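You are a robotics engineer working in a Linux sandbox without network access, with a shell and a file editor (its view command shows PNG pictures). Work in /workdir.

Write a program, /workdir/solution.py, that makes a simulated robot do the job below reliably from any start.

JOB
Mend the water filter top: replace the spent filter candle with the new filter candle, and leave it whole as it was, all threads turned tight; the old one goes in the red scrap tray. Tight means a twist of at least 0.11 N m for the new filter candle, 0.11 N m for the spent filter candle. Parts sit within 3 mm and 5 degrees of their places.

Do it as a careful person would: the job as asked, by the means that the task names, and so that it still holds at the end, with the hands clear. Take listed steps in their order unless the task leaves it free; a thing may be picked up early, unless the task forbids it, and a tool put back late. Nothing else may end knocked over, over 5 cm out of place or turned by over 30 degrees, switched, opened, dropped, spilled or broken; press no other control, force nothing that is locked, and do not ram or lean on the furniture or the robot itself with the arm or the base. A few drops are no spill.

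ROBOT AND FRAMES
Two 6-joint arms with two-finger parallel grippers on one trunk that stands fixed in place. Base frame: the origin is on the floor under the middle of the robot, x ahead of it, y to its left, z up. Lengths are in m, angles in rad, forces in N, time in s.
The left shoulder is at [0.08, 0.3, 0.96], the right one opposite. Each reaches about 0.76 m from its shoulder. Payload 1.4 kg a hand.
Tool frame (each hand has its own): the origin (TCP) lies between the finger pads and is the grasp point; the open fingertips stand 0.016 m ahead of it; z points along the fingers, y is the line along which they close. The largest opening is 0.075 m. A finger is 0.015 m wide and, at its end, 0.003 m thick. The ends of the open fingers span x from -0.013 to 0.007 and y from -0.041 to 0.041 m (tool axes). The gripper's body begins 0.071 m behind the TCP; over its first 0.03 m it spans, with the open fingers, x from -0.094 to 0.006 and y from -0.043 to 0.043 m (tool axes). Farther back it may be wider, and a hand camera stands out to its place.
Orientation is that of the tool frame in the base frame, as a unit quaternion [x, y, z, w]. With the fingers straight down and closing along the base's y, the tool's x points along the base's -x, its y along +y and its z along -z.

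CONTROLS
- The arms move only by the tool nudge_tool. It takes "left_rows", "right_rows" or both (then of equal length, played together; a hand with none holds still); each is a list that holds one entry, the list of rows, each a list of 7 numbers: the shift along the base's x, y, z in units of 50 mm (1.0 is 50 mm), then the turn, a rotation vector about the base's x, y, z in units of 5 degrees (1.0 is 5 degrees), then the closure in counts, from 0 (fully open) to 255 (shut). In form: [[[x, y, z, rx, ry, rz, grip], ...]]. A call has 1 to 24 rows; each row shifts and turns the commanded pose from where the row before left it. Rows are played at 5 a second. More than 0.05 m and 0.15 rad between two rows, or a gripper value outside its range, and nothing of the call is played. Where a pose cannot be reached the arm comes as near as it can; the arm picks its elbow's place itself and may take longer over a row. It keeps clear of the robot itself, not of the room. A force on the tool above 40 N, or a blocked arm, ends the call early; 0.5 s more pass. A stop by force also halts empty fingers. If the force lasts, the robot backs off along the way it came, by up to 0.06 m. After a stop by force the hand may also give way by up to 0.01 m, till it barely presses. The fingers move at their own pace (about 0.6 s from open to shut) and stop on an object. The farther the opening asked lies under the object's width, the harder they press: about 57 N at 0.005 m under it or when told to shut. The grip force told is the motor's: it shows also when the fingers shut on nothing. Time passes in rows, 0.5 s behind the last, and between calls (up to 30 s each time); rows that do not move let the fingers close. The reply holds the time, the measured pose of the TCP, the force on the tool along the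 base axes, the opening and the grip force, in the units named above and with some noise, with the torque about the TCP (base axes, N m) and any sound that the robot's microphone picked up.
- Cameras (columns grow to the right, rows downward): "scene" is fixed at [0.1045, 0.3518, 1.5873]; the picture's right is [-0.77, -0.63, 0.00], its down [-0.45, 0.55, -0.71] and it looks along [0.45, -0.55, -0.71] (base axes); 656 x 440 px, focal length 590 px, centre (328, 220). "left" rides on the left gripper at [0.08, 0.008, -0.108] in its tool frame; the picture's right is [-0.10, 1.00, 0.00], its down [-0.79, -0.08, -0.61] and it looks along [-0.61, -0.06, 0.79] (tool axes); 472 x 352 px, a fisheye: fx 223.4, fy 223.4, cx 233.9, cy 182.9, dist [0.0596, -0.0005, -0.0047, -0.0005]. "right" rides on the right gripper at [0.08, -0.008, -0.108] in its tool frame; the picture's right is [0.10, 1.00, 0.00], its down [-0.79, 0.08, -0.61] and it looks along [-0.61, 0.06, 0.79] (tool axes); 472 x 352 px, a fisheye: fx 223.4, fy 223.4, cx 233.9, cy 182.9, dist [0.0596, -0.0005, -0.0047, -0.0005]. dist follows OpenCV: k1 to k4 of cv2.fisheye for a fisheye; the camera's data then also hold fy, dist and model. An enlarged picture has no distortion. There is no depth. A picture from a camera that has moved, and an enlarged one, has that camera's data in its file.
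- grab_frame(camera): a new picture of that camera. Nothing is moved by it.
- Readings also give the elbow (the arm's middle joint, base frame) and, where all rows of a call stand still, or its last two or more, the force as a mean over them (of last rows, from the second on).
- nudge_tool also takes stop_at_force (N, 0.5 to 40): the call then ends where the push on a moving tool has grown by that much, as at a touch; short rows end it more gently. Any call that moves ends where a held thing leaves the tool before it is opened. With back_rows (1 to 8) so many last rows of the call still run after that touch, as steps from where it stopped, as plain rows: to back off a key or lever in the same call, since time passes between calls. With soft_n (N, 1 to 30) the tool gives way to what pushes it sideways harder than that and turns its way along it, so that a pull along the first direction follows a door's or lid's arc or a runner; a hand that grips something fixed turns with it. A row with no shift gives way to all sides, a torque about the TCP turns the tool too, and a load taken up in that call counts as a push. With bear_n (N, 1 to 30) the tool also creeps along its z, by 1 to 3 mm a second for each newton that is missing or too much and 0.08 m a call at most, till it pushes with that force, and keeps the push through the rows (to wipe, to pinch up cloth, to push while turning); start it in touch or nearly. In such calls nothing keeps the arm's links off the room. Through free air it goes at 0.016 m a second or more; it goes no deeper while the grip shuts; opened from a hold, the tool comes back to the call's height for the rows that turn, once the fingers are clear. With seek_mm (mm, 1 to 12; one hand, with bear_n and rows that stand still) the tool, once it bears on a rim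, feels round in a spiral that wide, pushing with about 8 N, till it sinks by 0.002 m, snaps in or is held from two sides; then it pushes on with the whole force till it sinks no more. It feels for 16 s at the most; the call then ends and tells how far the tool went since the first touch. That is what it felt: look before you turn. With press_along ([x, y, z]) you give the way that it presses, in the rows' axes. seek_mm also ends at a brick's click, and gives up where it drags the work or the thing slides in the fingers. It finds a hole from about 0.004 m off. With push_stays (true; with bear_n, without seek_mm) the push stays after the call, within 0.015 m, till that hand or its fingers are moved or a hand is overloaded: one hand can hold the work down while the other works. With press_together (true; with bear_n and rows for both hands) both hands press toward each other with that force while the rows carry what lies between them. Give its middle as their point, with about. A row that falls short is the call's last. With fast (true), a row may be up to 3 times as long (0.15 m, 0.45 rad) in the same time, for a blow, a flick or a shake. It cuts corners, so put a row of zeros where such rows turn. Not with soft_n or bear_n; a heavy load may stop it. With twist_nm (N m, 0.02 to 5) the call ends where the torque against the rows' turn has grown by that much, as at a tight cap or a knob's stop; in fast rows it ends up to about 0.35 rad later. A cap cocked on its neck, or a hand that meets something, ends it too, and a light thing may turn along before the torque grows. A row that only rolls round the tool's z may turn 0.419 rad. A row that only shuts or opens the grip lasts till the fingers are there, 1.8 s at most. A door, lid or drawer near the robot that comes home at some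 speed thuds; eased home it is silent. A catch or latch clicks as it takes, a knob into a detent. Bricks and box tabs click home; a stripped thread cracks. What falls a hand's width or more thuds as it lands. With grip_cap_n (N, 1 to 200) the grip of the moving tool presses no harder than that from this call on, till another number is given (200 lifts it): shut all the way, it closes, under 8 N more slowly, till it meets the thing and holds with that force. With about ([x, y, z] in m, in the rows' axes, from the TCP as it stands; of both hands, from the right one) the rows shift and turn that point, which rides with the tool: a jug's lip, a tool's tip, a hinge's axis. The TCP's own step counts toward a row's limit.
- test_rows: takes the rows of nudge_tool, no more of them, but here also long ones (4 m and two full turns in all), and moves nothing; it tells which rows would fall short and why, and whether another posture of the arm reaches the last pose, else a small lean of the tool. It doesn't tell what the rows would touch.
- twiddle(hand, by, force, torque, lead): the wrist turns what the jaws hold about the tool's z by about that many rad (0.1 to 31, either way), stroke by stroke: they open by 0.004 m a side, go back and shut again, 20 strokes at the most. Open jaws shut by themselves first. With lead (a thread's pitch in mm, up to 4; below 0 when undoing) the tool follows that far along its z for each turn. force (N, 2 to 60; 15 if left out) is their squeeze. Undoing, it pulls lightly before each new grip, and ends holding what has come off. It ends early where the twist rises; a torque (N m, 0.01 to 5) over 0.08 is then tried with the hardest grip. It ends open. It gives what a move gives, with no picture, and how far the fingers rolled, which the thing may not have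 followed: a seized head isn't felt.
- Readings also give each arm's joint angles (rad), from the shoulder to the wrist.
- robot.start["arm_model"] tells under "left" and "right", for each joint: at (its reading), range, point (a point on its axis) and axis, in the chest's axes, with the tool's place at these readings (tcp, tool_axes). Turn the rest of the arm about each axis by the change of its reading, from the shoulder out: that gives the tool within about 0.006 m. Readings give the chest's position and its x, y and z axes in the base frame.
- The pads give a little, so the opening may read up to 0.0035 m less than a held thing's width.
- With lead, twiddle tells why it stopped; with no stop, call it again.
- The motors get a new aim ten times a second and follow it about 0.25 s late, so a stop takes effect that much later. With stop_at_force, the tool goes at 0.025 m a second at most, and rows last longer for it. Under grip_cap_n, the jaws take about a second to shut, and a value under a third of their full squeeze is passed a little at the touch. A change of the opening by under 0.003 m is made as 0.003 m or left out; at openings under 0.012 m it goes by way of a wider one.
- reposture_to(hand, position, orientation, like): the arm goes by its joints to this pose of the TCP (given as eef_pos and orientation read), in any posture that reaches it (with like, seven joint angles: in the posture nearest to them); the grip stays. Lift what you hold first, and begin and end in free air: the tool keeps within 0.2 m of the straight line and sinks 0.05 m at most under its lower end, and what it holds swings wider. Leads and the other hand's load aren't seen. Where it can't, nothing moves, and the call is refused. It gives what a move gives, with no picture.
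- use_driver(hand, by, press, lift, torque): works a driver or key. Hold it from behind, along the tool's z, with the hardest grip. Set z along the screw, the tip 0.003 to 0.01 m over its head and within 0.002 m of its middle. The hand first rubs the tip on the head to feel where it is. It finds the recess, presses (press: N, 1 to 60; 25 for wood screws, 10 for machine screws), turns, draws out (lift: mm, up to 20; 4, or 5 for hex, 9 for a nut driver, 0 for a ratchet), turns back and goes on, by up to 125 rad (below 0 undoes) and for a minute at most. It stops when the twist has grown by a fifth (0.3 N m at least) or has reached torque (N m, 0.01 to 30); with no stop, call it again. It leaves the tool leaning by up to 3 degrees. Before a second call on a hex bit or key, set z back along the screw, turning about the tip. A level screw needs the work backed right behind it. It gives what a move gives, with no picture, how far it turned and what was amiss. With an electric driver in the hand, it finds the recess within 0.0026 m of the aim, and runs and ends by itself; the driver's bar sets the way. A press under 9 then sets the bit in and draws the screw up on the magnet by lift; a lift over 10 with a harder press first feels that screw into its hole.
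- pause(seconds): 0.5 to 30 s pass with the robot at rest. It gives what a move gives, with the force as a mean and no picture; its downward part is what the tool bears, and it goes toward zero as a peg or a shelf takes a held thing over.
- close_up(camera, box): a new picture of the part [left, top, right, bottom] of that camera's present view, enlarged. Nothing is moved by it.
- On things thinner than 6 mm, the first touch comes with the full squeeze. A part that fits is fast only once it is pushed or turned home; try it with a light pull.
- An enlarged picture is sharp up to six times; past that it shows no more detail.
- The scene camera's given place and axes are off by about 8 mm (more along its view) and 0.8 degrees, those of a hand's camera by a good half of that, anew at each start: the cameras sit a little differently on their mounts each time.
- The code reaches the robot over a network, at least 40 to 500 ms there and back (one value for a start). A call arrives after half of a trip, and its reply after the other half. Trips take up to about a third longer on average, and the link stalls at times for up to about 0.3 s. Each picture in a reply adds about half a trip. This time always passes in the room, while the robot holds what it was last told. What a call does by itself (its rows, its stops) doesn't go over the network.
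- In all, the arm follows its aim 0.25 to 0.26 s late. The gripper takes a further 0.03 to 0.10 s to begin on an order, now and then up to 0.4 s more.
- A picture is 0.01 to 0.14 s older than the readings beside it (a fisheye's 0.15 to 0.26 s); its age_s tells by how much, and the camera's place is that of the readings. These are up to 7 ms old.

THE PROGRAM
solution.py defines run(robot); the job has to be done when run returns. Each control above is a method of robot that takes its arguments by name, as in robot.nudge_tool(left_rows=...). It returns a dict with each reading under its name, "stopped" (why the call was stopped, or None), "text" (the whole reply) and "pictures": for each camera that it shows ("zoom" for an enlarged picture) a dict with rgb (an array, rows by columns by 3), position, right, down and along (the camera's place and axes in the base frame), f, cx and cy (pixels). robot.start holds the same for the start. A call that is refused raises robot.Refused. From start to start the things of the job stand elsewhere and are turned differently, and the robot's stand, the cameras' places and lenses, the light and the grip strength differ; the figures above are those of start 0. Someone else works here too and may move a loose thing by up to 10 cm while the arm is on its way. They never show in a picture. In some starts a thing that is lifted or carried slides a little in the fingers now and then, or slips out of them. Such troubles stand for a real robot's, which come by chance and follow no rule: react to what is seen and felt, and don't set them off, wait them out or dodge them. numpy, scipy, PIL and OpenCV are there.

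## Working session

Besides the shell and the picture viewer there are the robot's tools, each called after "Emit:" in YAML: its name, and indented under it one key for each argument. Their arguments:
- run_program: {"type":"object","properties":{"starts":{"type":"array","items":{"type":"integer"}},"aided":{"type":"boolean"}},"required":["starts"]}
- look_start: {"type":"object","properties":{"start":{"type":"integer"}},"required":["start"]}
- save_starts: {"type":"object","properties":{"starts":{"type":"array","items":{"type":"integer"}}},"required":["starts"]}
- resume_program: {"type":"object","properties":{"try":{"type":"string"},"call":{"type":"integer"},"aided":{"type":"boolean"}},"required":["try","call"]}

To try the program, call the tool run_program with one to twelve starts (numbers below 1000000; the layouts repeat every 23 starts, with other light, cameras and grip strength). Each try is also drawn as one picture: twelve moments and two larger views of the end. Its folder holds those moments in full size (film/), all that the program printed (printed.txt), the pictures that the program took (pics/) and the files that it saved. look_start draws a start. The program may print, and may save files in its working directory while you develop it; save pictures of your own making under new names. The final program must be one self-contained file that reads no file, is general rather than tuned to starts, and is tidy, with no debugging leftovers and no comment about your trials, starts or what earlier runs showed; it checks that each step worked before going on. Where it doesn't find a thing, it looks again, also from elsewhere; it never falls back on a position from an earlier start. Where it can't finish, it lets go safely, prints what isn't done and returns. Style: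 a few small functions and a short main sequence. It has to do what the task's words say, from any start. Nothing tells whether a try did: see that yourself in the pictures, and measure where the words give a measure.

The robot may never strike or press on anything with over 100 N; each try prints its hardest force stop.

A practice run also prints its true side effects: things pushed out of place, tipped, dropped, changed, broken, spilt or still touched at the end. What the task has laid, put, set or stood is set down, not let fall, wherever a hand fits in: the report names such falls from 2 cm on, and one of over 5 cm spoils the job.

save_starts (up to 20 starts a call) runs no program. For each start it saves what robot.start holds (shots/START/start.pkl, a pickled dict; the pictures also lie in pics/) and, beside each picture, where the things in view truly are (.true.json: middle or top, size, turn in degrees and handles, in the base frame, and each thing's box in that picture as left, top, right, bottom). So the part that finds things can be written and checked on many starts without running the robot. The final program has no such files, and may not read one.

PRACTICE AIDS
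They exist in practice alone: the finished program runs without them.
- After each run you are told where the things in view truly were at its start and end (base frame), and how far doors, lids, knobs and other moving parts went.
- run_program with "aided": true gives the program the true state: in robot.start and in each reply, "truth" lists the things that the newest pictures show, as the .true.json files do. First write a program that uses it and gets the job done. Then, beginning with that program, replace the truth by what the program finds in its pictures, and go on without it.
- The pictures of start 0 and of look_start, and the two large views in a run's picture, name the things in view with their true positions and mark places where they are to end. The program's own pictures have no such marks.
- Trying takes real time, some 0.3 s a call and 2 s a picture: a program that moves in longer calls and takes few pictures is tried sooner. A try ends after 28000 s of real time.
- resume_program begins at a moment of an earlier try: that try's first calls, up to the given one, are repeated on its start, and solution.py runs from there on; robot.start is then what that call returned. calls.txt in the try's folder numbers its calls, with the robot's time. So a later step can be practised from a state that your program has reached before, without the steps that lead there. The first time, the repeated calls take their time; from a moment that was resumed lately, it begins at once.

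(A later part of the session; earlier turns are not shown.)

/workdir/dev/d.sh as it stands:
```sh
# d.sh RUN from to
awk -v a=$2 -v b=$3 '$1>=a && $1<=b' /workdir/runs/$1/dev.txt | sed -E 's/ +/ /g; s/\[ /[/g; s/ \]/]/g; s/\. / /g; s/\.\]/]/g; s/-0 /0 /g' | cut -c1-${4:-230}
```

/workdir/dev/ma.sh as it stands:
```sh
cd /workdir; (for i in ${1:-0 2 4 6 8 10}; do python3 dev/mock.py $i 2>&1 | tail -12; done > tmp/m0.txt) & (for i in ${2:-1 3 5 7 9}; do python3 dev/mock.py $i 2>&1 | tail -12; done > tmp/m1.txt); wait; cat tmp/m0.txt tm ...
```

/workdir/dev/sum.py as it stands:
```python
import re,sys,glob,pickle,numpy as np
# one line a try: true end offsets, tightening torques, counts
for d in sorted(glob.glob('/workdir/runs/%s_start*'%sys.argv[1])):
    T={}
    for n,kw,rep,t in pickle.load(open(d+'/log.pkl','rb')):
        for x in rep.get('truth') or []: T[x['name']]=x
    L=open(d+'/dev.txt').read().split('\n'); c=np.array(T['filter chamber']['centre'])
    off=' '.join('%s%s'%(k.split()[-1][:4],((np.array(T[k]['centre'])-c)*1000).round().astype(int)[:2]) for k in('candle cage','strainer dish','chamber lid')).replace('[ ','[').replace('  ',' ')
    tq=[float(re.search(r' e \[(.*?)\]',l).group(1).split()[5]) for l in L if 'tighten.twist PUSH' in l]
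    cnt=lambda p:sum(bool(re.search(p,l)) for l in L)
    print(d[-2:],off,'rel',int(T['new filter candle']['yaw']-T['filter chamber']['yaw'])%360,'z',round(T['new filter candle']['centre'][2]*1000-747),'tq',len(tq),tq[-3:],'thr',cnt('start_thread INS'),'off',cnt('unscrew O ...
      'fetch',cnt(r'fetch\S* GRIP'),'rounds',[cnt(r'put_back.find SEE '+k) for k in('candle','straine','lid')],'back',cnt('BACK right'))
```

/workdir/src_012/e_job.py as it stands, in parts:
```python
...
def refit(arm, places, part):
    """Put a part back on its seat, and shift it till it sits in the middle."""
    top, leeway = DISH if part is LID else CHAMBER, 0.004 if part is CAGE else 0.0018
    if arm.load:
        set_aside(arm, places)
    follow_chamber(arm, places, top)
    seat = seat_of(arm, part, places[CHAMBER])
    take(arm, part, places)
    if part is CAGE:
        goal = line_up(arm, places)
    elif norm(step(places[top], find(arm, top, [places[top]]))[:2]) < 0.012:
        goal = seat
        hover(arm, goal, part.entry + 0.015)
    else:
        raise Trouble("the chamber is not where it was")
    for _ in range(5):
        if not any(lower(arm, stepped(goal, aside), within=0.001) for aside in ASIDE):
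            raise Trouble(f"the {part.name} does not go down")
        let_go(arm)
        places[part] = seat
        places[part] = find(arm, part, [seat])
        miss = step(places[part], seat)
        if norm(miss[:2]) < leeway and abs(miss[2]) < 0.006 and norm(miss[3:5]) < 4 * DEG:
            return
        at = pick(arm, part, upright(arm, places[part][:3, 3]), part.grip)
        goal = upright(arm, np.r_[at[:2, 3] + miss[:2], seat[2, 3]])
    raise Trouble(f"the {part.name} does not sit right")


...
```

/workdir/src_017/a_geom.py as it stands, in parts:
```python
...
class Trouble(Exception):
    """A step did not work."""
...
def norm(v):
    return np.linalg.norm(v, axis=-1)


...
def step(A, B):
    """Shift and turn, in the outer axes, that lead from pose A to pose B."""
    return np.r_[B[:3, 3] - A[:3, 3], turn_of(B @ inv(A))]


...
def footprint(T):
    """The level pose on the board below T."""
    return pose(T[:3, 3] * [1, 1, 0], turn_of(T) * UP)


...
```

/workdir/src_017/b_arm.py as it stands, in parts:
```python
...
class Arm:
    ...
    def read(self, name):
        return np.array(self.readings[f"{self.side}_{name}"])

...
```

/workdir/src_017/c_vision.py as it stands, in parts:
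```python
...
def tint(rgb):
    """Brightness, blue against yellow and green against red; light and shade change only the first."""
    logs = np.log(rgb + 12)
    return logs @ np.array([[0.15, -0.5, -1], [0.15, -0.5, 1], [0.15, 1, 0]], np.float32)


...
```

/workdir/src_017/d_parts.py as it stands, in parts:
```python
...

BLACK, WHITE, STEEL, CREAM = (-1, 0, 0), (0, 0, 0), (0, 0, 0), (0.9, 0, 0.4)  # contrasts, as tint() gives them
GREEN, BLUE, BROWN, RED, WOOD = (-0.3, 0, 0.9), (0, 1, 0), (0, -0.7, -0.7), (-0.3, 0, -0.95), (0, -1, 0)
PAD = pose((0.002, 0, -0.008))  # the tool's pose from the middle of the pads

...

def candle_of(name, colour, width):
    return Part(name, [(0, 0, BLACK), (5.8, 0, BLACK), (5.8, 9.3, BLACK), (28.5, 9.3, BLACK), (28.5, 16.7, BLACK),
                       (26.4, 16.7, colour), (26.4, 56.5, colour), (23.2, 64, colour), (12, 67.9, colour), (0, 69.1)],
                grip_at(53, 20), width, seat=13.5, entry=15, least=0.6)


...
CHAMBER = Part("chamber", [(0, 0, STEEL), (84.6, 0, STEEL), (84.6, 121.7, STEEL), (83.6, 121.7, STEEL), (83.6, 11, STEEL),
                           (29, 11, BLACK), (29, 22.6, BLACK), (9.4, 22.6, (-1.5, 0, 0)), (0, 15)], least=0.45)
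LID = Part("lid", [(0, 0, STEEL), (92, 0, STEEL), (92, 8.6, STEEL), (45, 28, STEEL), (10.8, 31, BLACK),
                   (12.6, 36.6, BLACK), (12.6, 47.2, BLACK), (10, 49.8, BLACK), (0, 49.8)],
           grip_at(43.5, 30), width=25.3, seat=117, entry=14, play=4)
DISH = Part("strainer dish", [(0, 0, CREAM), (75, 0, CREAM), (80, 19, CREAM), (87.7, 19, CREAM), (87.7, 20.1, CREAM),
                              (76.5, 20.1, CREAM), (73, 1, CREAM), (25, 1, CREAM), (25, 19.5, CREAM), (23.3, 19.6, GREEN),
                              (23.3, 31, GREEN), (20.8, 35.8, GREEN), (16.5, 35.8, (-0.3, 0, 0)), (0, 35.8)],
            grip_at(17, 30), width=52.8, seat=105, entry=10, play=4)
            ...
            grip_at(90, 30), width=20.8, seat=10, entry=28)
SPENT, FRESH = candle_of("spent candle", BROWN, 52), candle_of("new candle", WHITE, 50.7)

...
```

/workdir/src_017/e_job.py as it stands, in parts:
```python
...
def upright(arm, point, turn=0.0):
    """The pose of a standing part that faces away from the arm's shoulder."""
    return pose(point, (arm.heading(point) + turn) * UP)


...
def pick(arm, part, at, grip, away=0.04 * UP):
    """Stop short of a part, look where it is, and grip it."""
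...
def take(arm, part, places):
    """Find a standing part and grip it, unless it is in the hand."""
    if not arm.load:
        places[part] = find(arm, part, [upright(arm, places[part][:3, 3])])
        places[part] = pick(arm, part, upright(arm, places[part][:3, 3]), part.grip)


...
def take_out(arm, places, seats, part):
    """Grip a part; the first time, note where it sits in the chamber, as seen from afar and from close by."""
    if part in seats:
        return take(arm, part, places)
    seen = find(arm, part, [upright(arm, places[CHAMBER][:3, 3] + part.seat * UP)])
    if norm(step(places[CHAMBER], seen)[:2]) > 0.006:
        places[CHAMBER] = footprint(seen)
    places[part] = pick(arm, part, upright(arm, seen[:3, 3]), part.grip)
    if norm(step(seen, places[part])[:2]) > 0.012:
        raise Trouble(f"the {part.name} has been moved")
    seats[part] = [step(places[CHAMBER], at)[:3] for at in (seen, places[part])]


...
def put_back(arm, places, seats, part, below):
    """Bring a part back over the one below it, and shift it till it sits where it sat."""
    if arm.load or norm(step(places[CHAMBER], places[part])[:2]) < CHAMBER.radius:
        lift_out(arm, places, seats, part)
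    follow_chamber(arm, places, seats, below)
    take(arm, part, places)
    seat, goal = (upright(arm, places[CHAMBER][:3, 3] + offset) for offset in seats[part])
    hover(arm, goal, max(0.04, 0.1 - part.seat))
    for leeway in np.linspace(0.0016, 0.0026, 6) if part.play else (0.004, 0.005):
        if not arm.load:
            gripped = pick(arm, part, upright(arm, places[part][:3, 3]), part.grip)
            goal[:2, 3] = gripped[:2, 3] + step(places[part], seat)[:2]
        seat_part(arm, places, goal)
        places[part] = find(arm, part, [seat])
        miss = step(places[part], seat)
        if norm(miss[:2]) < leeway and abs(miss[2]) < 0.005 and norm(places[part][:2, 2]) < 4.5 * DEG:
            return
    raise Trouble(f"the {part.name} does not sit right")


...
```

```bash
cd /workdir && python3 - <<'E'
import re
def sub(f,a,b):
    s=open(f).read(); assert s.count(a)==1,(f,a,s.count(a)); open(f,'w').write(s.replace(a,b))
d='src/d_parts.py'; e='src/e_job.py'
sub(d,'''BLACK, WHITE, STEEL, CREAM = (-1, 0, 0), (0, 0, 0), (0, 0, 0), (0.9, 0, 0.4)  # contrasts, as tint() gives them
GREEN, BLUE, BROWN, RED, WOOD = (-0.3, 0, 0.9), (0, 1, 0), (0, -0.7, -0.7), (-0.3, 0, -0.95), (0, -1, 0)
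''','''BLACK, CREAM, PLAIN = (-1, 0, 0), (0.9, 0, 0.4), (0, 0, 0)  # contrasts, as tint() gives them; plain takes any
GREEN, BLUE, RED, WOOD = (-0.3, 0, 0.9), (0, 1, 0), (-0.3, 0, -0.95), (0, -1, 0)
''')
s=open(d).read().replace('STEEL','PLAIN'); open(d,'w').write(s)
sub(d,'''def candle_of(name, colour, width):''','''def candle_of(name, width):''')
sub(d,'''(26.4, 16.7, colour), (26.4, 56.5, colour), (23.2, 64, colour), (12, 67.9, colour)''','''(26.4, 16.7, PLAIN), (26.4, 56.5, PLAIN), (23.2, 64, PLAIN), (12, 67.9, PLAIN)''')
sub(d,'''candle_of("spent candle", BROWN, 52), candle_of("new candle", WHITE, 50.7)''','''candle_of("spent candle", 52), candle_of("new candle", 50.7)''')
sub(d,'''[(0, 0, CREAM), (75, 0, CREAM), (80, 19, CREAM), (87.7, 19, CREAM), (87.7, 20.1, CREAM),
                              (76.5, 20.1, CREAM), (73, 1, CREAM), (25, 1, CREAM), (25, 19.5, CREAM), (23.3, 19.6, GREEN),
                              (23.3, 31, GREEN), (20.8, 35.8, GREEN), (16.5, 35.8, (-0.3, 0, 0)), (0, 35.8)],''',
'''[(0, 0, CREAM), (75, 0, CREAM), (80, 17.5, CREAM), (88.9, 17.5, CREAM), (88.9, 18.6, CREAM),
                              (77.7, 18.6, CREAM), (74.2, 1, CREAM), (25, 1, CREAM), (25, 18.5, CREAM), (23.3, 18.6, GREEN),
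                              (23.3, 30, GREEN), (20.8, 34.8, GREEN), (16.5, 34.8, (-0.3, 0, 0)), (0, 34.8)],''')
sub(e,'''    """Grip a part; the first time, note where it sits in the chamber, as seen from afar and from close by."""''',
'''    """Grip a part; the first time, note how its seat lies to the chamber, as seen from afar and from close by."""''')
sub(e,'''    if norm(step(places[CHAMBER], seen)[:2]) > 0.006:
        places[CHAMBER] = footprint(seen)
''','''    if part is LID or norm(step(places[CHAMBER], seen)[:2]) > 0.006:
        places[CHAMBER] = footprint(seen)
''')
sub(e,'''    seats[part] = [step(places[CHAMBER], at)[:3] for at in (seen, places[part])]
''','''    middle = footprint(seen) if part.play else places[CHAMBER]
    seats[part] = [step(middle, at)[:3] for at in (seen, places[part])]
''')
sub(e,'''            gripped = pick(arm, part, upright(arm, places[part][:3, 3]), part.grip)
            goal[:2, 3] = gripped[:2, 3] + step(places[part], seat)[:2]
''','''            pick(arm, part, upright(arm, places[part][:3, 3]), part.grip)
''')
sub(e,'''            return
    raise Trouble(f"the {part.name} does not sit right")''','''            return
        goal[:2, 3] += 0.7 * np.clip(miss[:2], -0.005, 0.005)
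    raise Trouble(f"the {part.name} does not sit right")''')
sub(e,'and shift it till it sits where it sat.','and shift it till it sits in the middle.')
E
grep -n "WHITE\|BROWN\|STEEL" src/*.py dev/mock.py dev/rec2.py; bash dev/mk.sh rec2; bash dev/ma.sh "2" "7"
```

```text
1123 solution.py
== 2 time 654 calls 296 pics 59 {'new c': [-3.0, -200.0, 21.0], 'lid': [-3.0, -200.0, 119.0], 'strai': [-3.0, -200.0, 107.0], 'candl': [-3.0, -200.0, 12.0], 'spent': [-61.0, 115.0, 5.0]}
    scrap.line_up unseen scrap tray 0.550
== 7 time 615 calls 279 pics 54 {'new c': [-3.0, -200.0, 21.0], 'lid': [-3.0, -200.0, 119.0], 'strai': [-3.0, -200.0, 107.0], 'candl': [-3.0, -200.0, 12.0], 'spent': [42.0, 39.0, 5.0]}
```

Emit:
run_program:
  starts: [92,93,94,95,96,97,98,99,100,101,102,103]
  aided: true

```text
start 92: the program ran to its end; ended at 926 s after 469 calls; force stops 0; side effects: none; picture: runs/018_start92/film.png
truly, at the start (base frame, m): chamber lid middle [0.547, -0.31, 0.889], turned -90.0 degrees; new filter candle middle [0.505, 0.145, 0.774], turned 13.0 degrees; red scrap tray top [0.532, -0.123, 0.751], turned 66.0 degrees; filter chamber middle [0.547, -0.31, 0.808], turned -90.0 degrees; scrap tray middle [0.532, -0.123, 0.762], turned -24.0 degrees; filter work board middle [0.547, -0.11, 0.748], turned -90.0 degrees
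truly, at the end (base frame, m): candle cage middle [0.545, -0.311, 0.804], turned -89.0 degrees; strainer dish middle [0.543, -0.31, 0.862], turned -90.0 degrees; chamber lid middle [0.546, -0.311, 0.889], turned -90.0 degrees; new filter candle middle [0.544, -0.311, 0.795], turned 105.0 degrees; spent filter candle middle [0.539, -0.12, 0.785], turned -70.0 degrees; red scrap tray top [0.532, -0.123, 0.751], turned 66.0 degrees; filter chamber middle [0.544, -0.311, 0.808], turned -87.0 degrees; scrap tray middle [0.532, -0.123, 0.762], turned -24.0 degrees; filter work board middle [0.547, -0.11, 0.748], turned -90.0 degrees
calls 470 pictures 59 time 925.3 real 2003

start 93: the program ran to its end; ended at 764 s after 513 calls; force stops 0; side effects: none; picture: runs/018_start93/film.png
truly, at the start (base frame, m): chamber lid middle [0.497, -0.21, 0.889], turned -90.0 degrees; new filter candle middle [0.478, 0.26, 0.774], turned 141.0 degrees; red scrap tray top [0.516, 0.066, 0.751], turned 14.0 degrees; filter chamber middle [0.497, -0.21, 0.808], turned -90.0 degrees; scrap tray middle [0.516, 0.066, 0.762], turned -76.0 degrees; filter work board middle [0.497, -0.01, 0.748], turned -90.0 degrees
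truly, at the end (base frame, m): candle cage middle [0.498, -0.21, 0.804], turned -91.0 degrees; strainer dish middle [0.496, -0.21, 0.862], turned -91.0 degrees; carbon cartridge middle [0.496, -0.21, 0.871], turned -91.0 degrees; chamber lid middle [0.497, -0.21, 0.889], turned -89.0 degrees; new filter candle middle [0.497, -0.21, 0.795], turned 117.0 degrees; spent filter candle middle [0.517, 0.064, 0.785], turned -69.0 degrees; red scrap tray top [0.517, 0.067, 0.751], turned 14.0 degrees; filter chamber middle [0.497, -0.21, 0.808], turned -98.0 degrees; scrap tray middle [0.517, 0.067, 0.762], turned -76.0 degrees; filter work board middle [0.497, -0.01, 0.748], turned -90.0 degrees
calls 514 pictures 63 time 763.7 real 1721

start 94: the program ran to its end; ended at 717 s after 469 calls; force stops 0; side effects: none; picture: runs/018_start94/film.png
truly, at the start (base frame, m): chamber lid middle [0.497, -0.21, 0.889], turned -90.0 degrees; new filter candle middle [0.46, 0.299, 0.774], turned 96.0 degrees; red scrap tray top [0.426, 0.114, 0.751], turned 137.0 degrees; scrap tray middle [0.426, 0.114, 0.762], turned 47.0 degrees
truly, at the end (base frame, m): candle cage middle [0.494, -0.208, 0.804], turned -92.0 degrees; strainer dish middle [0.493, -0.209, 0.862], turned -90.0 degrees; chamber lid middle [0.494, -0.209, 0.889], turned -88.0 degrees; new filter candle middle [0.493, -0.209, 0.795], turned 113.0 degrees; spent filter candle middle [0.425, 0.118, 0.785], turned -51.0 degrees; red scrap tray top [0.427, 0.114, 0.751], turned 137.0 degrees; filter chamber middle [0.493, -0.209, 0.808], turned -99.0 degrees; scrap tray middle [0.427, 0.114, 0.762], turned 47.0 degrees
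calls 470 pictures 61 time 717.0 real 1511

start 95: the program ran to its end; ended at 722 s after 439 calls; force stops 0; side effects: none; picture: runs/018_start95/film.png
truly, at the start (base frame, m): chamber lid middle [0.547, -0.36, 0.889], turned -90.0 degrees; new filter candle middle [0.507, 0.055, 0.774], turned -102.0 degrees; red scrap tray top [0.502, -0.084, 0.751], turned -89.0 degrees; filter chamber middle [0.547, -0.36, 0.808], turned -90.0 degrees; washing basket middle [0.62, 0.455, 0.78], turned 0.0 degrees; green school t-shirt middle [0.623, 0.461, 0.769], its own corners (two of the hem, then the upper outer ends) [[0.636, 0.428, 0.745], [0.64, 0.454, 0.74], [0.708, 0.519, 0.74], [0.521, 0.434, 0.74]], the middle of its top edge [0.605, 0.505, 0.741], 22% lying open; filter work board middle [0.547, -0.16, 0.748], turned -90.0 degrees; scrap tray middle [0.502, -0.084, 0.762], turned -179.0 degrees
truly, at the end (base frame, m): candle cage middle [0.548, -0.357, 0.804], turned -89.0 degrees; strainer dish middle [0.546, -0.357, 0.862], turned -90.0 degrees; chamber lid middle [0.545, -0.356, 0.889], turned -88.0 degrees; new filter candle middle [0.546, -0.358, 0.795], turned 98.0 degrees; spent filter candle middle [0.507, -0.083, 0.785], turned -54.0 degrees; red scrap tray top [0.503, -0.084, 0.751], turned -89.0 degrees; filter chamber middle [0.546, -0.358, 0.808], turned -96.0 degrees; filter work board middle [0.547, -0.16, 0.748], turned -90.0 degrees; scrap tray middle [0.503, -0.084, 0.762], turned -179.0 degrees; washing basket middle [0.62, 0.455, 0.78], turned 0.0 degrees; green school t-shirt middle [0.623, 0.461, 0.769], its own corners (two of the hem, then the upper outer ends) [[0.636, 0.428, 0.745], [0.64, 0.454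, 0.74], [0.708, 0.519, 0.74], [0.521, 0.434, 0.74]], the middle of its top edge [0.605, 0.505, 0.741], 22% lying open
calls 440 pictures 57 time 721.6 real 1591

start 96: the program ran to its end; ended at 807 s after 460 calls; force stops 0; side effects: none; picture: runs/018_start96/film.png
truly, at the start (base frame, m): chamber lid middle [0.547, -0.36, 0.889], turned -90.0 degrees; new filter candle middle [0.525, 0.168, 0.774], turned -118.0 degrees; red scrap tray top [0.547, -0.108, 0.751], turned 97.0 degrees; filter chamber middle [0.547, -0.36, 0.808], turned -90.0 degrees; washing basket middle [0.62, 0.455, 0.78], turned 0.0 degrees; green school t-shirt middle [0.623, 0.461, 0.769], its own corners (two of the hem, then the upper outer ends) [[0.636, 0.428, 0.745], [0.64, 0.454, 0.74], [0.708, 0.519, 0.74], [0.521, 0.434, 0.74]], the middle of its top edge [0.605, 0.505, 0.741], 22% lying open
truly, at the end (base frame, m): candle cage middle [0.549, -0.358, 0.804], turned -89.0 degrees; strainer dish middle [0.548, -0.356, 0.862], turned -89.0 degrees; chamber lid middle [0.549, -0.358, 0.889], turned -89.0 degrees; new filter candle middle [0.548, -0.358, 0.795], turned 108.0 degrees; spent filter candle middle [0.555, -0.104, 0.785], turned -59.0 degrees; red scrap tray top [0.547, -0.108, 0.751], turned 97.0 degrees; filter chamber middle [0.548, -0.358, 0.808], turned -89.0 degrees; filter work board middle [0.547, -0.16, 0.748], turned -90.0 degrees; scrap tray middle [0.547, -0.108, 0.762], turned 7.0 degrees; washing basket middle [0.62, 0.455, 0.78], turned 0.0 degrees; green school t-shirt middle [0.623, 0.461, 0.769], its own corners (two of the hem, then the upper outer ends) [[0.636, 0.428, 0.745], [0.64, 0.454, 0.74], [0.708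, 0.519, 0.74], [0.521, 0.434, 0.74]], the middle of its top edge [0.605, 0.505, 0.741], 22% lying open
calls 461 pictures 58 time 806.6 real 1694

start 97: the program ran to its end; ended at 813 s after 461 calls; force stops 0; side effects: none; picture: runs/018_start97/film.png
truly, at the start (base frame, m): chamber lid middle [0.497, -0.31, 0.889], turned -90.0 degrees; new filter candle middle [0.484, 0.198, 0.774], turned -46.0 degrees; red scrap tray top [0.41, 0.018, 0.751], turned 10.0 degrees; filter chamber middle [0.497, -0.31, 0.808], turned -90.0 degrees; filter work board middle [0.497, -0.11, 0.748], turned -90.0 degrees; scrap tray middle [0.41, 0.018, 0.762], turned -80.0 degrees; washing basket middle [0.57, 0.505, 0.78], turned 0.0 degrees; green school t-shirt middle [0.573, 0.511, 0.769], its own corners (two of the hem, then the upper outer ends) [[0.586, 0.478, 0.745], [0.59, 0.504, 0.74], [0.658, 0.569, 0.74], [0.471, 0.484, 0.74]], the middle of its top edge [0.555, 0.555, 0.741], 22% lying open
truly, at the end (base frame, m): candle cage middle [0.49, -0.31, 0.804], turned -87.0 degrees; strainer dish middle [0.488, -0.309, 0.862], turned -90.0 degrees; chamber lid middle [0.489, -0.31, 0.889], turned -91.0 degrees; new filter candle middle [0.489, -0.309, 0.795], turned 104.0 degrees; spent filter candle middle [0.409, 0.02, 0.785], turned -47.0 degrees; red scrap tray top [0.41, 0.018, 0.751], turned 9.0 degrees; filter chamber middle [0.489, -0.309, 0.808], turned -94.0 degrees; filter work board middle [0.497, -0.11, 0.748], turned -90.0 degrees; scrap tray middle [0.41, 0.018, 0.762], turned -81.0 degrees; washing basket middle [0.57, 0.505, 0.78], turned 0.0 degrees; green school t-shirt middle [0.573, 0.511, 0.769], its own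 corners (two of the hem, then the upper outer ends) [[0.586, 0.478, 0.745], [0.59, 0.504, 0.74], [0.658, 0.569, 0.74], [0.471, 0.484, 0.74]], the middle of its top edge [0.555, 0.555, 0.741], 22% lying open
calls 462 pictures 60 time 812.7 real 1794

start 98: the program ran to its end; ended at 957 s after 484 calls; force stops 0; side effects: none; picture: runs/018_start98/film.png
truly, at the start (base frame, m): chamber lid middle [0.547, -0.36, 0.889], turned -90.0 degrees; new filter candle middle [0.498, 0.117, 0.774], turned -151.0 degrees; red scrap tray top [0.596, -0.148, 0.751], turned -74.0 degrees; filter chamber middle [0.547, -0.36, 0.808], turned -90.0 degrees; filter work board middle [0.547, -0.16, 0.748], turned -90.0 degrees; scrap tray middle [0.596, -0.148, 0.762], turned -164.0 degrees; washing basket middle [0.62, 0.455, 0.78], turned 0.0 degrees; green school t-shirt middle [0.623, 0.461, 0.769], its own corners (two of the hem, then the upper outer ends) [[0.636, 0.428, 0.745], [0.64, 0.454, 0.74], [0.708, 0.519, 0.74], [0.521, 0.434, 0.74]], the middle of its top edge [0.605, 0.505, 0.741], 22% lying open
truly, at the end (base frame, m): candle cage middle [0.544, -0.357, 0.804], turned -89.0 degrees; strainer dish middle [0.544, -0.358, 0.862], turned -90.0 degrees; chamber lid middle [0.544, -0.358, 0.889], turned -90.0 degrees; new filter candle middle [0.545, -0.357, 0.795], turned 101.0 degrees; spent filter candle middle [0.599, -0.147, 0.785], turned -70.0 degrees; red scrap tray top [0.596, -0.148, 0.751], turned -74.0 degrees; filter chamber middle [0.545, -0.357, 0.808], turned -89.0 degrees; filter work board middle [0.547, -0.16, 0.748], turned -90.0 degrees; scrap tray middle [0.596, -0.148, 0.762], turned -164.0 degrees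; washing basket middle [0.62, 0.455, 0.78], turned 0.0 degrees; green school t-shirt middle [0.623, 0.461, 0.769], its own corners (two of the hem, then the upper outer ends) [[0.636, 0.428, 0.745], [0.64, 0.454, 0.74], [0.708, 0.519, 0.74], [0.521, 0.434, 0.74]], the middle of its top edge [0.605, 0.505, 0.741], 22% lying open
calls 485 pictures 60 time 956.8 real 2115

start 99: the program ran to its end; ended at 709 s after 450 calls; force stops 0; side effects: none; picture: runs/018_start99/film.png
truly, at the start (base frame, m): chamber lid middle [0.397, -0.26, 0.889], turned -90.0 degrees; new filter candle middle [0.408, 0.266, 0.774], turned -18.0 degrees; red scrap tray top [0.431, -0.011, 0.751], turned -139.0 degrees; filter chamber middle [0.397, -0.26, 0.808], turned -90.0 degrees; filter work board middle [0.397, -0.06, 0.748], turned -90.0 degrees; washing basket middle [0.47, 0.555, 0.78], turned 0.0 degrees; green school t-shirt middle [0.473, 0.561, 0.769], its own corners (two of the hem, then the upper outer ends) [[0.486, 0.528, 0.745], [0.49, 0.554, 0.74], [0.558, 0.619, 0.74], [0.371, 0.534, 0.74]], the middle of its top edge [0.455, 0.605, 0.741], 22% lying open; scrap tray middle [0.431, -0.011, 0.762], turned 131.0 degrees
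truly, at the end (base frame, m): candle cage middle [0.392, -0.258, 0.804], turned -91.0 degrees; chamber lid middle [0.391, -0.259, 0.889], turned -90.0 degrees; new filter candle middle [0.39, -0.258, 0.795], turned -46.0 degrees; spent filter candle middle [0.432, -0.01, 0.785], turned -64.0 degrees; red scrap tray top [0.431, -0.011, 0.751], turned -139.0 degrees; filter chamber middle [0.39, -0.258, 0.808], turned -96.0 degrees; filter work board middle [0.397, -0.06, 0.748], turned -90.0 degrees; washing basket middle [0.47, 0.555, 0.78], turned 0.0 degrees; green school t-shirt middle [0.473, 0.561, 0.769], its own corners (two of the hem, then the upper outer ends) [[0.486, 0.528, 0.745], [0.49, 0.554, 0.74], [0.558, 0.619, 0.74], [0.371, 0.534, 0.74]], the middle of its top edge [0.455, 0.605, 0.741], 22% lying open; scrap tray middle [0.431, -0.011, 0.762], turned 131.0 degrees
calls 451 pictures 57 time 708.7 real 1483

start 100: the program ran to its end; ended at 809 s after 503 calls; force stops 0; side effects: none; picture: runs/018_start100/film.png
truly, at the start (base frame, m): chamber lid middle [0.497, -0.36, 0.889], turned -90.0 degrees; new filter candle middle [0.502, 0.064, 0.774], turned 17.0 degrees; red scrap tray top [0.493, -0.172, 0.751], turned -68.0 degrees; green school t-shirt middle [0.573, 0.461, 0.769], its own corners (two of the hem, then the upper outer ends) [[0.586, 0.428, 0.745], [0.59, 0.454, 0.74], [0.658, 0.519, 0.74], [0.471, 0.434, 0.74]], the middle of its top edge [0.555, 0.505, 0.741], 22% lying open; washing basket middle [0.57, 0.455, 0.78], turned 0.0 degrees
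truly, at the end (base frame, m): candle cage middle [0.494, -0.361, 0.804], turned -90.0 degrees; strainer dish middle [0.492, -0.36, 0.862], turned -90.0 degrees; carbon cartridge middle [0.493, -0.36, 0.871], turned -89.0 degrees; chamber lid middle [0.494, -0.36, 0.889], turned -90.0 degrees; new filter candle middle [0.493, -0.361, 0.795], turned 91.0 degrees; spent filter candle middle [0.488, -0.175, 0.785], turned -62.0 degrees; red scrap tray top [0.493, -0.172, 0.751], turned -68.0 degrees; filter chamber middle [0.493, -0.361, 0.808], turned -94.0 degrees; scrap tray middle [0.493, -0.172, 0.762], turned -158.0 degrees; filter work board middle [0.497, -0.16, 0.748], turned -90.0 degrees; green school t-shirt middle [0.573, 0.461, 0.769], its own corners (two of the hem, then the upper outer ends) [[0.586, 0.428, 0.745], [0.59, 0.454, 0.74], [0.658, 0.519, 0.74], [0.471, 0.434, 0.74]], the middle of its top edge [0.555, 0.505, 0.741], 22% lying open; washing basket middle [0.57, 0.455, 0.78], turned 0.0 degrees
calls 504 pictures 63 time 808.8 real 1707

start 101: the program ran to its end; ended at 923 s after 538 calls; force stops 0; side effects: fl chamber was pushed out of place; picture: runs/018_start101/film.png
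truly, at the start (base frame, m): chamber lid middle [0.547, -0.31, 0.889], turned -90.0 degrees; new filter candle middle [0.545, 0.16, 0.774], turned 94.0 degrees; red scrap tray top [0.477, 0.004, 0.751], turned -131.0 degrees; scrap tray middle [0.477, 0.004, 0.762], turned 139.0 degrees
truly, at the end (base frame, m): candle cage middle [0.575, -0.199, 0.804], turned -98.0 degrees; strainer dish middle [0.574, -0.197, 0.862], turned -97.0 degrees; carbon cartridge middle [0.575, -0.196, 0.871], turned -98.0 degrees; chamber lid middle [0.546, -0.315, 0.835], turned -70.0 degrees; new filter candle middle [0.574, -0.198, 0.795], turned 109.0 degrees; spent filter candle middle [0.493, 0.008, 0.785], turned -48.0 degrees; red scrap tray top [0.477, 0.004, 0.751], turned -131.0 degrees; filter chamber middle [0.574, -0.198, 0.808], turned -98.0 degrees; filter work board middle [0.547, -0.11, 0.748], turned -90.0 degrees; scrap tray middle [0.477, 0.004, 0.762], turned 139.0 degrees
the lid is not where it was
the lid is not to be found
the lid is not to be found
Stopped: the lid is not to be found. Not done: put back the lid
calls 539 pictures 76 time 922.9 real 2077

start 102: the program ran to its end; ended at 820 s after 439 calls; force stops 0; side effects: none; picture: runs/018_start102/film.png
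truly, at the start (base frame, m): chamber lid middle [0.497, -0.26, 0.889], turned -90.0 degrees; new filter candle middle [0.497, 0.183, 0.774], turned 13.0 degrees; red scrap tray top [0.421, 0.029, 0.751], turned 159.0 degrees; scrap tray middle [0.421, 0.029, 0.762], turned 69.0 degrees
truly, at the end (base frame, m): candle cage middle [0.489, -0.263, 0.804], turned -92.0 degrees; strainer dish middle [0.487, -0.263, 0.862], turned -92.0 degrees; carbon cartridge middle [0.488, -0.262, 0.871], turned -91.0 degrees; chamber lid middle [0.489, -0.262, 0.889], turned -92.0 degrees; new filter candle middle [0.488, -0.263, 0.795], turned 103.0 degrees; spent filter candle middle [0.424, 0.031, 0.785], turned -58.0 degrees; red scrap tray top [0.421, 0.029, 0.751], turned 159.0 degrees; filter chamber middle [0.488, -0.263, 0.808], turned -101.0 degrees; scrap tray middle [0.421, 0.029, 0.762], turned 69.0 degrees; filter work board middle [0.497, -0.06, 0.748], turned -90.0 degrees; washing basket middle [0.57, 0.555, 0.78], turned 0.0 degrees; green school t-shirt middle [0.573, 0.561, 0.769], its own corners (two of the hem, then the upper outer ends) [[0.586, 0.528, 0.745], [0.59, 0.554, 0.74], [0.658, 0.619, 0.74], [0.471, 0.534, 0.74]], the middle of its top edge [0.555, 0.605, 0.741], 22% lying open
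calls 440 pictures 58 time 819.4 real 1796

start 103: the program ran to its end; ended at 705 s after 439 calls; force stops 0; side effects: none; picture: runs/018_start103/film.png
truly, at the start (base frame, m): chamber lid middle [0.447, -0.31, 0.889], turned -90.0 degrees; new filter candle middle [0.429, 0.233, 0.774], turned 8.0 degrees; red scrap tray top [0.417, 0.002, 0.751], turned -36.0 degrees; filter chamber middle [0.447, -0.31, 0.808], turned -90.0 degrees; filter work board middle [0.447, -0.11, 0.748], turned -90.0 degrees; green school t-shirt middle [0.523, 0.511, 0.769], its own corners (two of the hem, then the upper outer ends) [[0.536, 0.478, 0.745], [0.54, 0.504, 0.74], [0.608, 0.569, 0.74], [0.421, 0.484, 0.74]], the middle of its top edge [0.505, 0.555, 0.741], 22% lying open; washing basket middle [0.52, 0.505, 0.78], turned 0.0 degrees; scrap tray middle [0.417, 0.002, 0.762], turned -126.0 degrees
truly, at the end (base frame, m): candle cage middle [0.445, -0.306, 0.804], turned -89.0 degrees; strainer dish middle [0.444, -0.306, 0.862], turned -89.0 degrees; carbon cartridge middle [0.444, -0.305, 0.871], turned -90.0 degrees; chamber lid middle [0.443, -0.307, 0.889], turned -89.0 degrees; new filter candle middle [0.444, -0.307, 0.795], turned 151.0 degrees; spent filter candle middle [0.422, 0.007, 0.785], turned -42.0 degrees; red scrap tray top [0.418, 0.003, 0.751], turned -36.0 degrees; filter chamber middle [0.444, -0.307, 0.808], turned -99.0 degrees; filter work board middle [0.447, -0.11, 0.748], turned -90.0 degrees; green school t-shirt middle [0.523, 0.511, 0.769], its own corners (two of the hem, then the upper outer ends) [[0.536, 0.478, 0.745], [0.54, 0.504, 0.74], [0.608, 0.569, 0.74], [0.421, 0.484, 0.74]], the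 middle of its top edge [0.505, 0.555, 0.741], 22% lying open; washing basket middle [0.52, 0.505, 0.78], turned 0.0 degrees; scrap tray middle [0.418, 0.003, 0.762], turned -126.0 degrees
calls 440 pictures 57 time 705.1 real 1472
```

```bash
cd /workdir && python3 dev/sum.py 018; grep -n "put_back" runs/018_start101/dev.txt | head -1; bash dev/d.sh 018_start101 395 500 210
```

```text
00 cage[1 0] dish[-1 1] lid[1 1] rel 185 z 48 tq 28 [0.8, 1.5, 2.2] thr 1 off 1 fetch 2 rounds [1, 1, 3] back 0
01 cage[1 -1] dish[0 1] lid[-28 -117] rel 207 z 48 tq 27 [0.9, 1.5, 2.3] thr 2 off 1 fetch 2 rounds [1, 1, 6] back 3
02 cage[1 0] dish[-1 0] lid[1 1] rel 204 z 48 tq 28 [0.8, 1.4, 1.7] thr 1 off 1 fetch 1 rounds [1, 1, 2] back 0
03 cage[1 1] dish[0 1] lid[-1 0] rel 250 z 48 tq 28 [0.8, 1.7, 2.3] thr 1 off 1 fetch 1 rounds [1, 1, 1] back 0
92 cage[1 0] dish[-1 1] lid[2 0] rel 192 z 48 tq 27 [1.2, 1.7, 2.4] thr 1 off 1 fetch 1 rounds [1, 2, 1] back 0
93 cage[1 0] dish[-1 0] lid[0 0] rel 215 z 48 tq 27 [0.5, 1.6, 2.2] thr 1 off 1 fetch 2 rounds [1, 1, 3] back 0
94 cage[1 1] dish[0 0] lid[1 0] rel 212 z 48 tq 27 [1.1, 1.9, 2.2] thr 1 off 1 fetch 2 rounds [1, 1, 1] back 0
95 cage[2 1] dish[0 1] lid[-1 2] rel 194 z 48 tq 27 [1.1, 2.0, 2.0] thr 1 off 1 fetch 1 rounds [1, 1, 1] back 0
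96 cage[1 0] dish[0 2] lid[1 0] rel 197 z 48 tq 26 [1.0, 1.8, 2.4] thr 1 off 1 fetch 1 rounds [1, 1, 3] back 0
97 cage[1 -1] dish[-1 0] lid[0 -1] rel 198 z 48 tq 28 [1.2, 1.6, 2.8] thr 1 off 1 fetch 1 rounds [1, 2, 2] back 0
98 cage[-1 0] dish[-1 -1] lid[-1 -1] rel 190 z 48 tq 26 [0.4, 1.3, 1.3] thr 1 off 1 fetch 1 rounds [1, 3, 1] back 0
99 cage[2 0] dish[1 0] lid[1 -1] rel 50 z 48 tq 28 [0.8, 1.6, 2.5] thr 1 off 1 fetch 1 rounds [1, 1, 2] back 0
153:387 697 put_back.follow_chamber.find SEE new can 0.71 [  -2.9 -197.8   49.7] tilt [-0.1 -0.3] T[  -2. -196.   48.] y115 t0 T[  -2. -196.   61.] y-92 t0
395 708 put_back.take.pick SEE candle 0.86 [-142.8 -199.7 44] tilt [0.1 -0.5] T[-144 -197 47] y-91 t0 T[-2 -196 61] y-92 t0
397 713 put_back.take.pick GRIP at [-146.1 -198.6 94.1] miss [-2.5 -0.6 -1.1] e [0.2 0.3 -0.3 1 0.6 0] F [-0.1 1.3 2.3] Tz -0.03 g20.9 off [2.5 0 1.1]
399 718 put_back.hover.travel MOVE short [1.5 -1 5] [-0.2 -0.5 0.1] room 0.79 at [-3.4 -198.1 191.9] miss [1.5 -1 5] e [0 -0.1 -0.7 0.4 0 -0.1] F [-2.2 0.5 -1.5] Tz -0.04 g20.9
401 719 put_back.hover.check_hold SEE candle 0.83 [2.7 -197.8 142] tilt [0.4 -0.3] T[2 -196 142] y-93 t1 T[-2 -196 61] y-92 t0
404 725 put_back.seat_part.insert PUSH at [-6 -200.3 107.4] miss [0.8 1.2 0.8] e [0.2 0 -0.2 0.1 0 -0] F [-0.3 0.8 0.6] Tz 0.01 g20.9
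405 727 put_back.seat_part INS True [1.4 -199 11.2] goal [1.3 -199.1 9.9] T[-1 -196 58] y-92 t1 T[-2 -196 61] y-92 t0 F [-2.6 -0.7 -0.5]
411 735 put_back.find SEE candle 0.88 [-0.9 -197.6 57.9] tilt [-1.4 -0.4] T[-1 -196 57] y-92 t0 T[-2 -196 61] y-92 t0
415 740 put_back.follow_chamber.find SEE candle 0.89 [-1.1 -197.9 57.8] tilt [-1.6 -0.5] T[-1 -196 57] y-92 t0 T[-2 -196 61] y-92 t0
419 745 put_back.take.find SEE straine 0.80 [-123.4 -346.9 13.9] tilt [-0.3 -0.1] T[-125 -343 10] y-112 t0 
423 751 put_back.take.pick SEE straine 0.77 [-120.4 -348.5 15.4] tilt [-0.4 -0] T[-125 -343 10] y-112 t0 
426 756 put_back.take.pick GRIP at [-124.4 -346.3 20.3] miss [-1.2 -0.1 0.6] e [-0.1 -0.2 0 0.3 0 -0.3] F [-0.9 0.3 1.9] Tz -0.01 g52.9 off [1.1 0 -0.6]
429 762 put_back.hover.travel MOVE short [-0.2 -0.5 3.1] [0.1 -0.4 -0.1] room 0.88 at [-4.3 -200.5 164.6] miss [-0.2 -0.5 3.1] e [-0.1 -0.5 0.2 -0.1 -0.1 0] F [-1.1 -0.4 -1.8] Tz 0.0 g52.9
431 764 put_back.hover.check_hold SEE straine 0.70 [1.1 -200.5 160.4] tilt [0 0.1] T[-1 -197 152] y-90 t1 T[-2 -196 61] y-92 t0
435 770 put_back.seat_part.insert PUSH at [-4.8 -201.7 129.8] miss [-0.3 0.6 -1.2] e [0.1 0 0.4 -0.4 0 0] F [0.7 -0.3 -0.5] Tz 0.0 g52.9
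435 770 put_back.seat_part INS True [0.4 -201.7 108.1] goal [0.2 -201 105.3] T[-2 -197 118] y-90 t1 T[-2 -196 61] y-92 t0 F [0.7 -0.3 -0.5]
441 779 put_back.find SEE straine 0.85 [-1.5 -198.6 120.8] tilt [-0.3 -0.4] T[-2 -197 115] y-90 t0 T[-2 -196 61] y-92 t0
445 783 put_back.follow_chamber.find SEE straine 0.85 [-1.7 -198.6 120] tilt [-0.3 -0.4] T[-2 -197 115] y-90 t0 T[-2 -196 61] y-92 t0
449 790 put_back.take.find SEE lid 0.90 [-139.1 -549.1 15.5] tilt [0.2 -0.2] T[-141 -544 13] y-135 t0 
453 796 put_back.take.pick SEE lid 0.98 [-137.1 -551.1 15.7] tilt [-0.3 0.5] T[-141 -544 13] y-135 t0 
457 803 put_back.take.pick GRIP at [-140.6 -548.5 41.3] miss [-0.4 1.3 -1] e [-0.1 0 0.4 -0.3 -0.5 0] F [-3 0.1 0.6] Tz -0.01 g25.2 off [1.2 0 1]
460 810 put_back.hover.travel MOVE short [2.6 -0.5 1.8] [-0.1 -0.7 -0.4] room 0.72 at [-8.1 -198 206.9] miss [2.6 -0.5 1.8] e [0 -0.1 0.1 -0.7 0.3 0.3] F [-0.9 -3.1 -1] Tz 0.01 g24.8
462 812 put_back.hover.check_hold SEE lid 0.76 [-3.6 -197.8 172.3] tilt [-0.5 -0.3] T[-4 -197 171] y-84 t1 T[24 -96 61] y-98 t0
468 820 put_back.seat_part.insert PUSH at [-1.3 -196.7 185.4] miss [-3.8 -1.8 -5.9] e [0 0 1.1 -0.3 0.6 0] F [-0.8 -3.8 4] Tz 0.04 g24.8
471 825 put_back.seat_part.insert MOVE short [-2.5 -1.8 -0.5] [0 0.5 -0.1] room 0.77 at [-2.6 -196.7 185.9] miss [-2.5 -1.8 -0.5] e [-0.2 -0.1 0.1 0.5 0 -0.1] F [-2.5 -2.3 0.1] Tz -0.05 g24.8
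471 825 put_back.seat_part INS True [2.1 -196.7 126.2] goal [-0.9 -198.5 118.3] T[1 -196 151] y-82 t1 T[27 -88 61] y-98 t0 F [-2.5 -2.3 0.1]
473 828 put_back.seat_part.let_go MOVE short [-2.5 -12.3 -4.9] [-1.3 0.9 -1.6] room 0.60 at [-0.1 -184.4 235.8] miss [-2.5 -12.3 -4.9] e [-1 0.2 0.5 0.2 1.4 -0] F [-3 0.2 -1.5] Tz -0.01 g50.0
474 830 put_back.find.travel MOVE short [2.4 -10.7 -0.5] [-2.8 -0.1 -1.1] room 0.18 at [-44 -195.9 291] miss [2.3 -10.7 -0.5] e [-0.2 0.6 -0.8 0.1 2.9 -0.4] F [2.9 -0.4 0.3] Tz -0.03 g50.0
477 833 put_back.find SEE lid 0.27 [18 -204.1 138.9] tilt [1 -1.3] T[-1 -205 88] y-70 t52 T[27 -88 61] y-98 t0
477 833 put_back.find SEE lid 0.61 [35.7 -79.8 130.5] tilt [0.9 1.1] T[-1 -205 88] y-70 t52 
481 838 put_back.find SEE lid 0.36 [-5.5 -180.3 137.5] tilt [0.8 0.5] T[-1 -205 88] y-70 t52 T[27 -88 61] y-98 t0
481 838 put_back.find SEE lid 0.42 [9 -118.9 142.7] tilt [-0.3 2.2] T[-1 -205 88] y-70 t52 
485 845 put_back.find SEE lid 0.29 [-13.2 -185.8 139.9] tilt [0.3 0.8] T[-1 -205 88] y-70 t52 T[27 -88 61] y-98 t0
485 845 put_back.find SEE lid 0.67 [34.2 -86.8 131.4] tilt [1.7 -0.4] T[-1 -205 88] y-70 t52 
488 851 put_back.pick.travel MOVE short [1.8 1.6 1.9] [0.1 -0.9 0.1] room 0.65 at [26 -89.5 194.1] miss [1.8 1.6 1.9] e [0.2 -0.3 0.4 -0.9 0.2 0.1] F [-0.9 1 -0.1] Tz 0.01 g50.0
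490 852 put_back.pick SEE lid 0.44 [47.9 -88.5 131.1] tilt [1.5 -1.2] T[-1 -205 88] y-70 t52 
493 855 put_back.pick SEE lid 0.41 [25.5 -93.5 129.1] tilt [-2.1 -1.3] T[-1 -205 88] y-70 t52 
496 858 put_back.pick SEE lid 0.37 [36.5 -84.3 132.2] tilt [2.5 0.4] T[-1 -205 88] y-70 t52 
496 858 BACK left the lid is not where it was
496 858 BACK right the lid is not where it was
500 864 put_back.follow_chamber.find SEE straine 0.21 [-11.5 -180.5 118.7] tilt [-0.2 -0] T[27 -87 115] y-97 t0 T[27 -88 61] y-98 t0
500 864 put_back.follow_chamber.find SEE straine 0.71 [27.5 -86.4 122.4] tilt [-0.2 -0.7] T[27 -87 115] y-97 t0 
```

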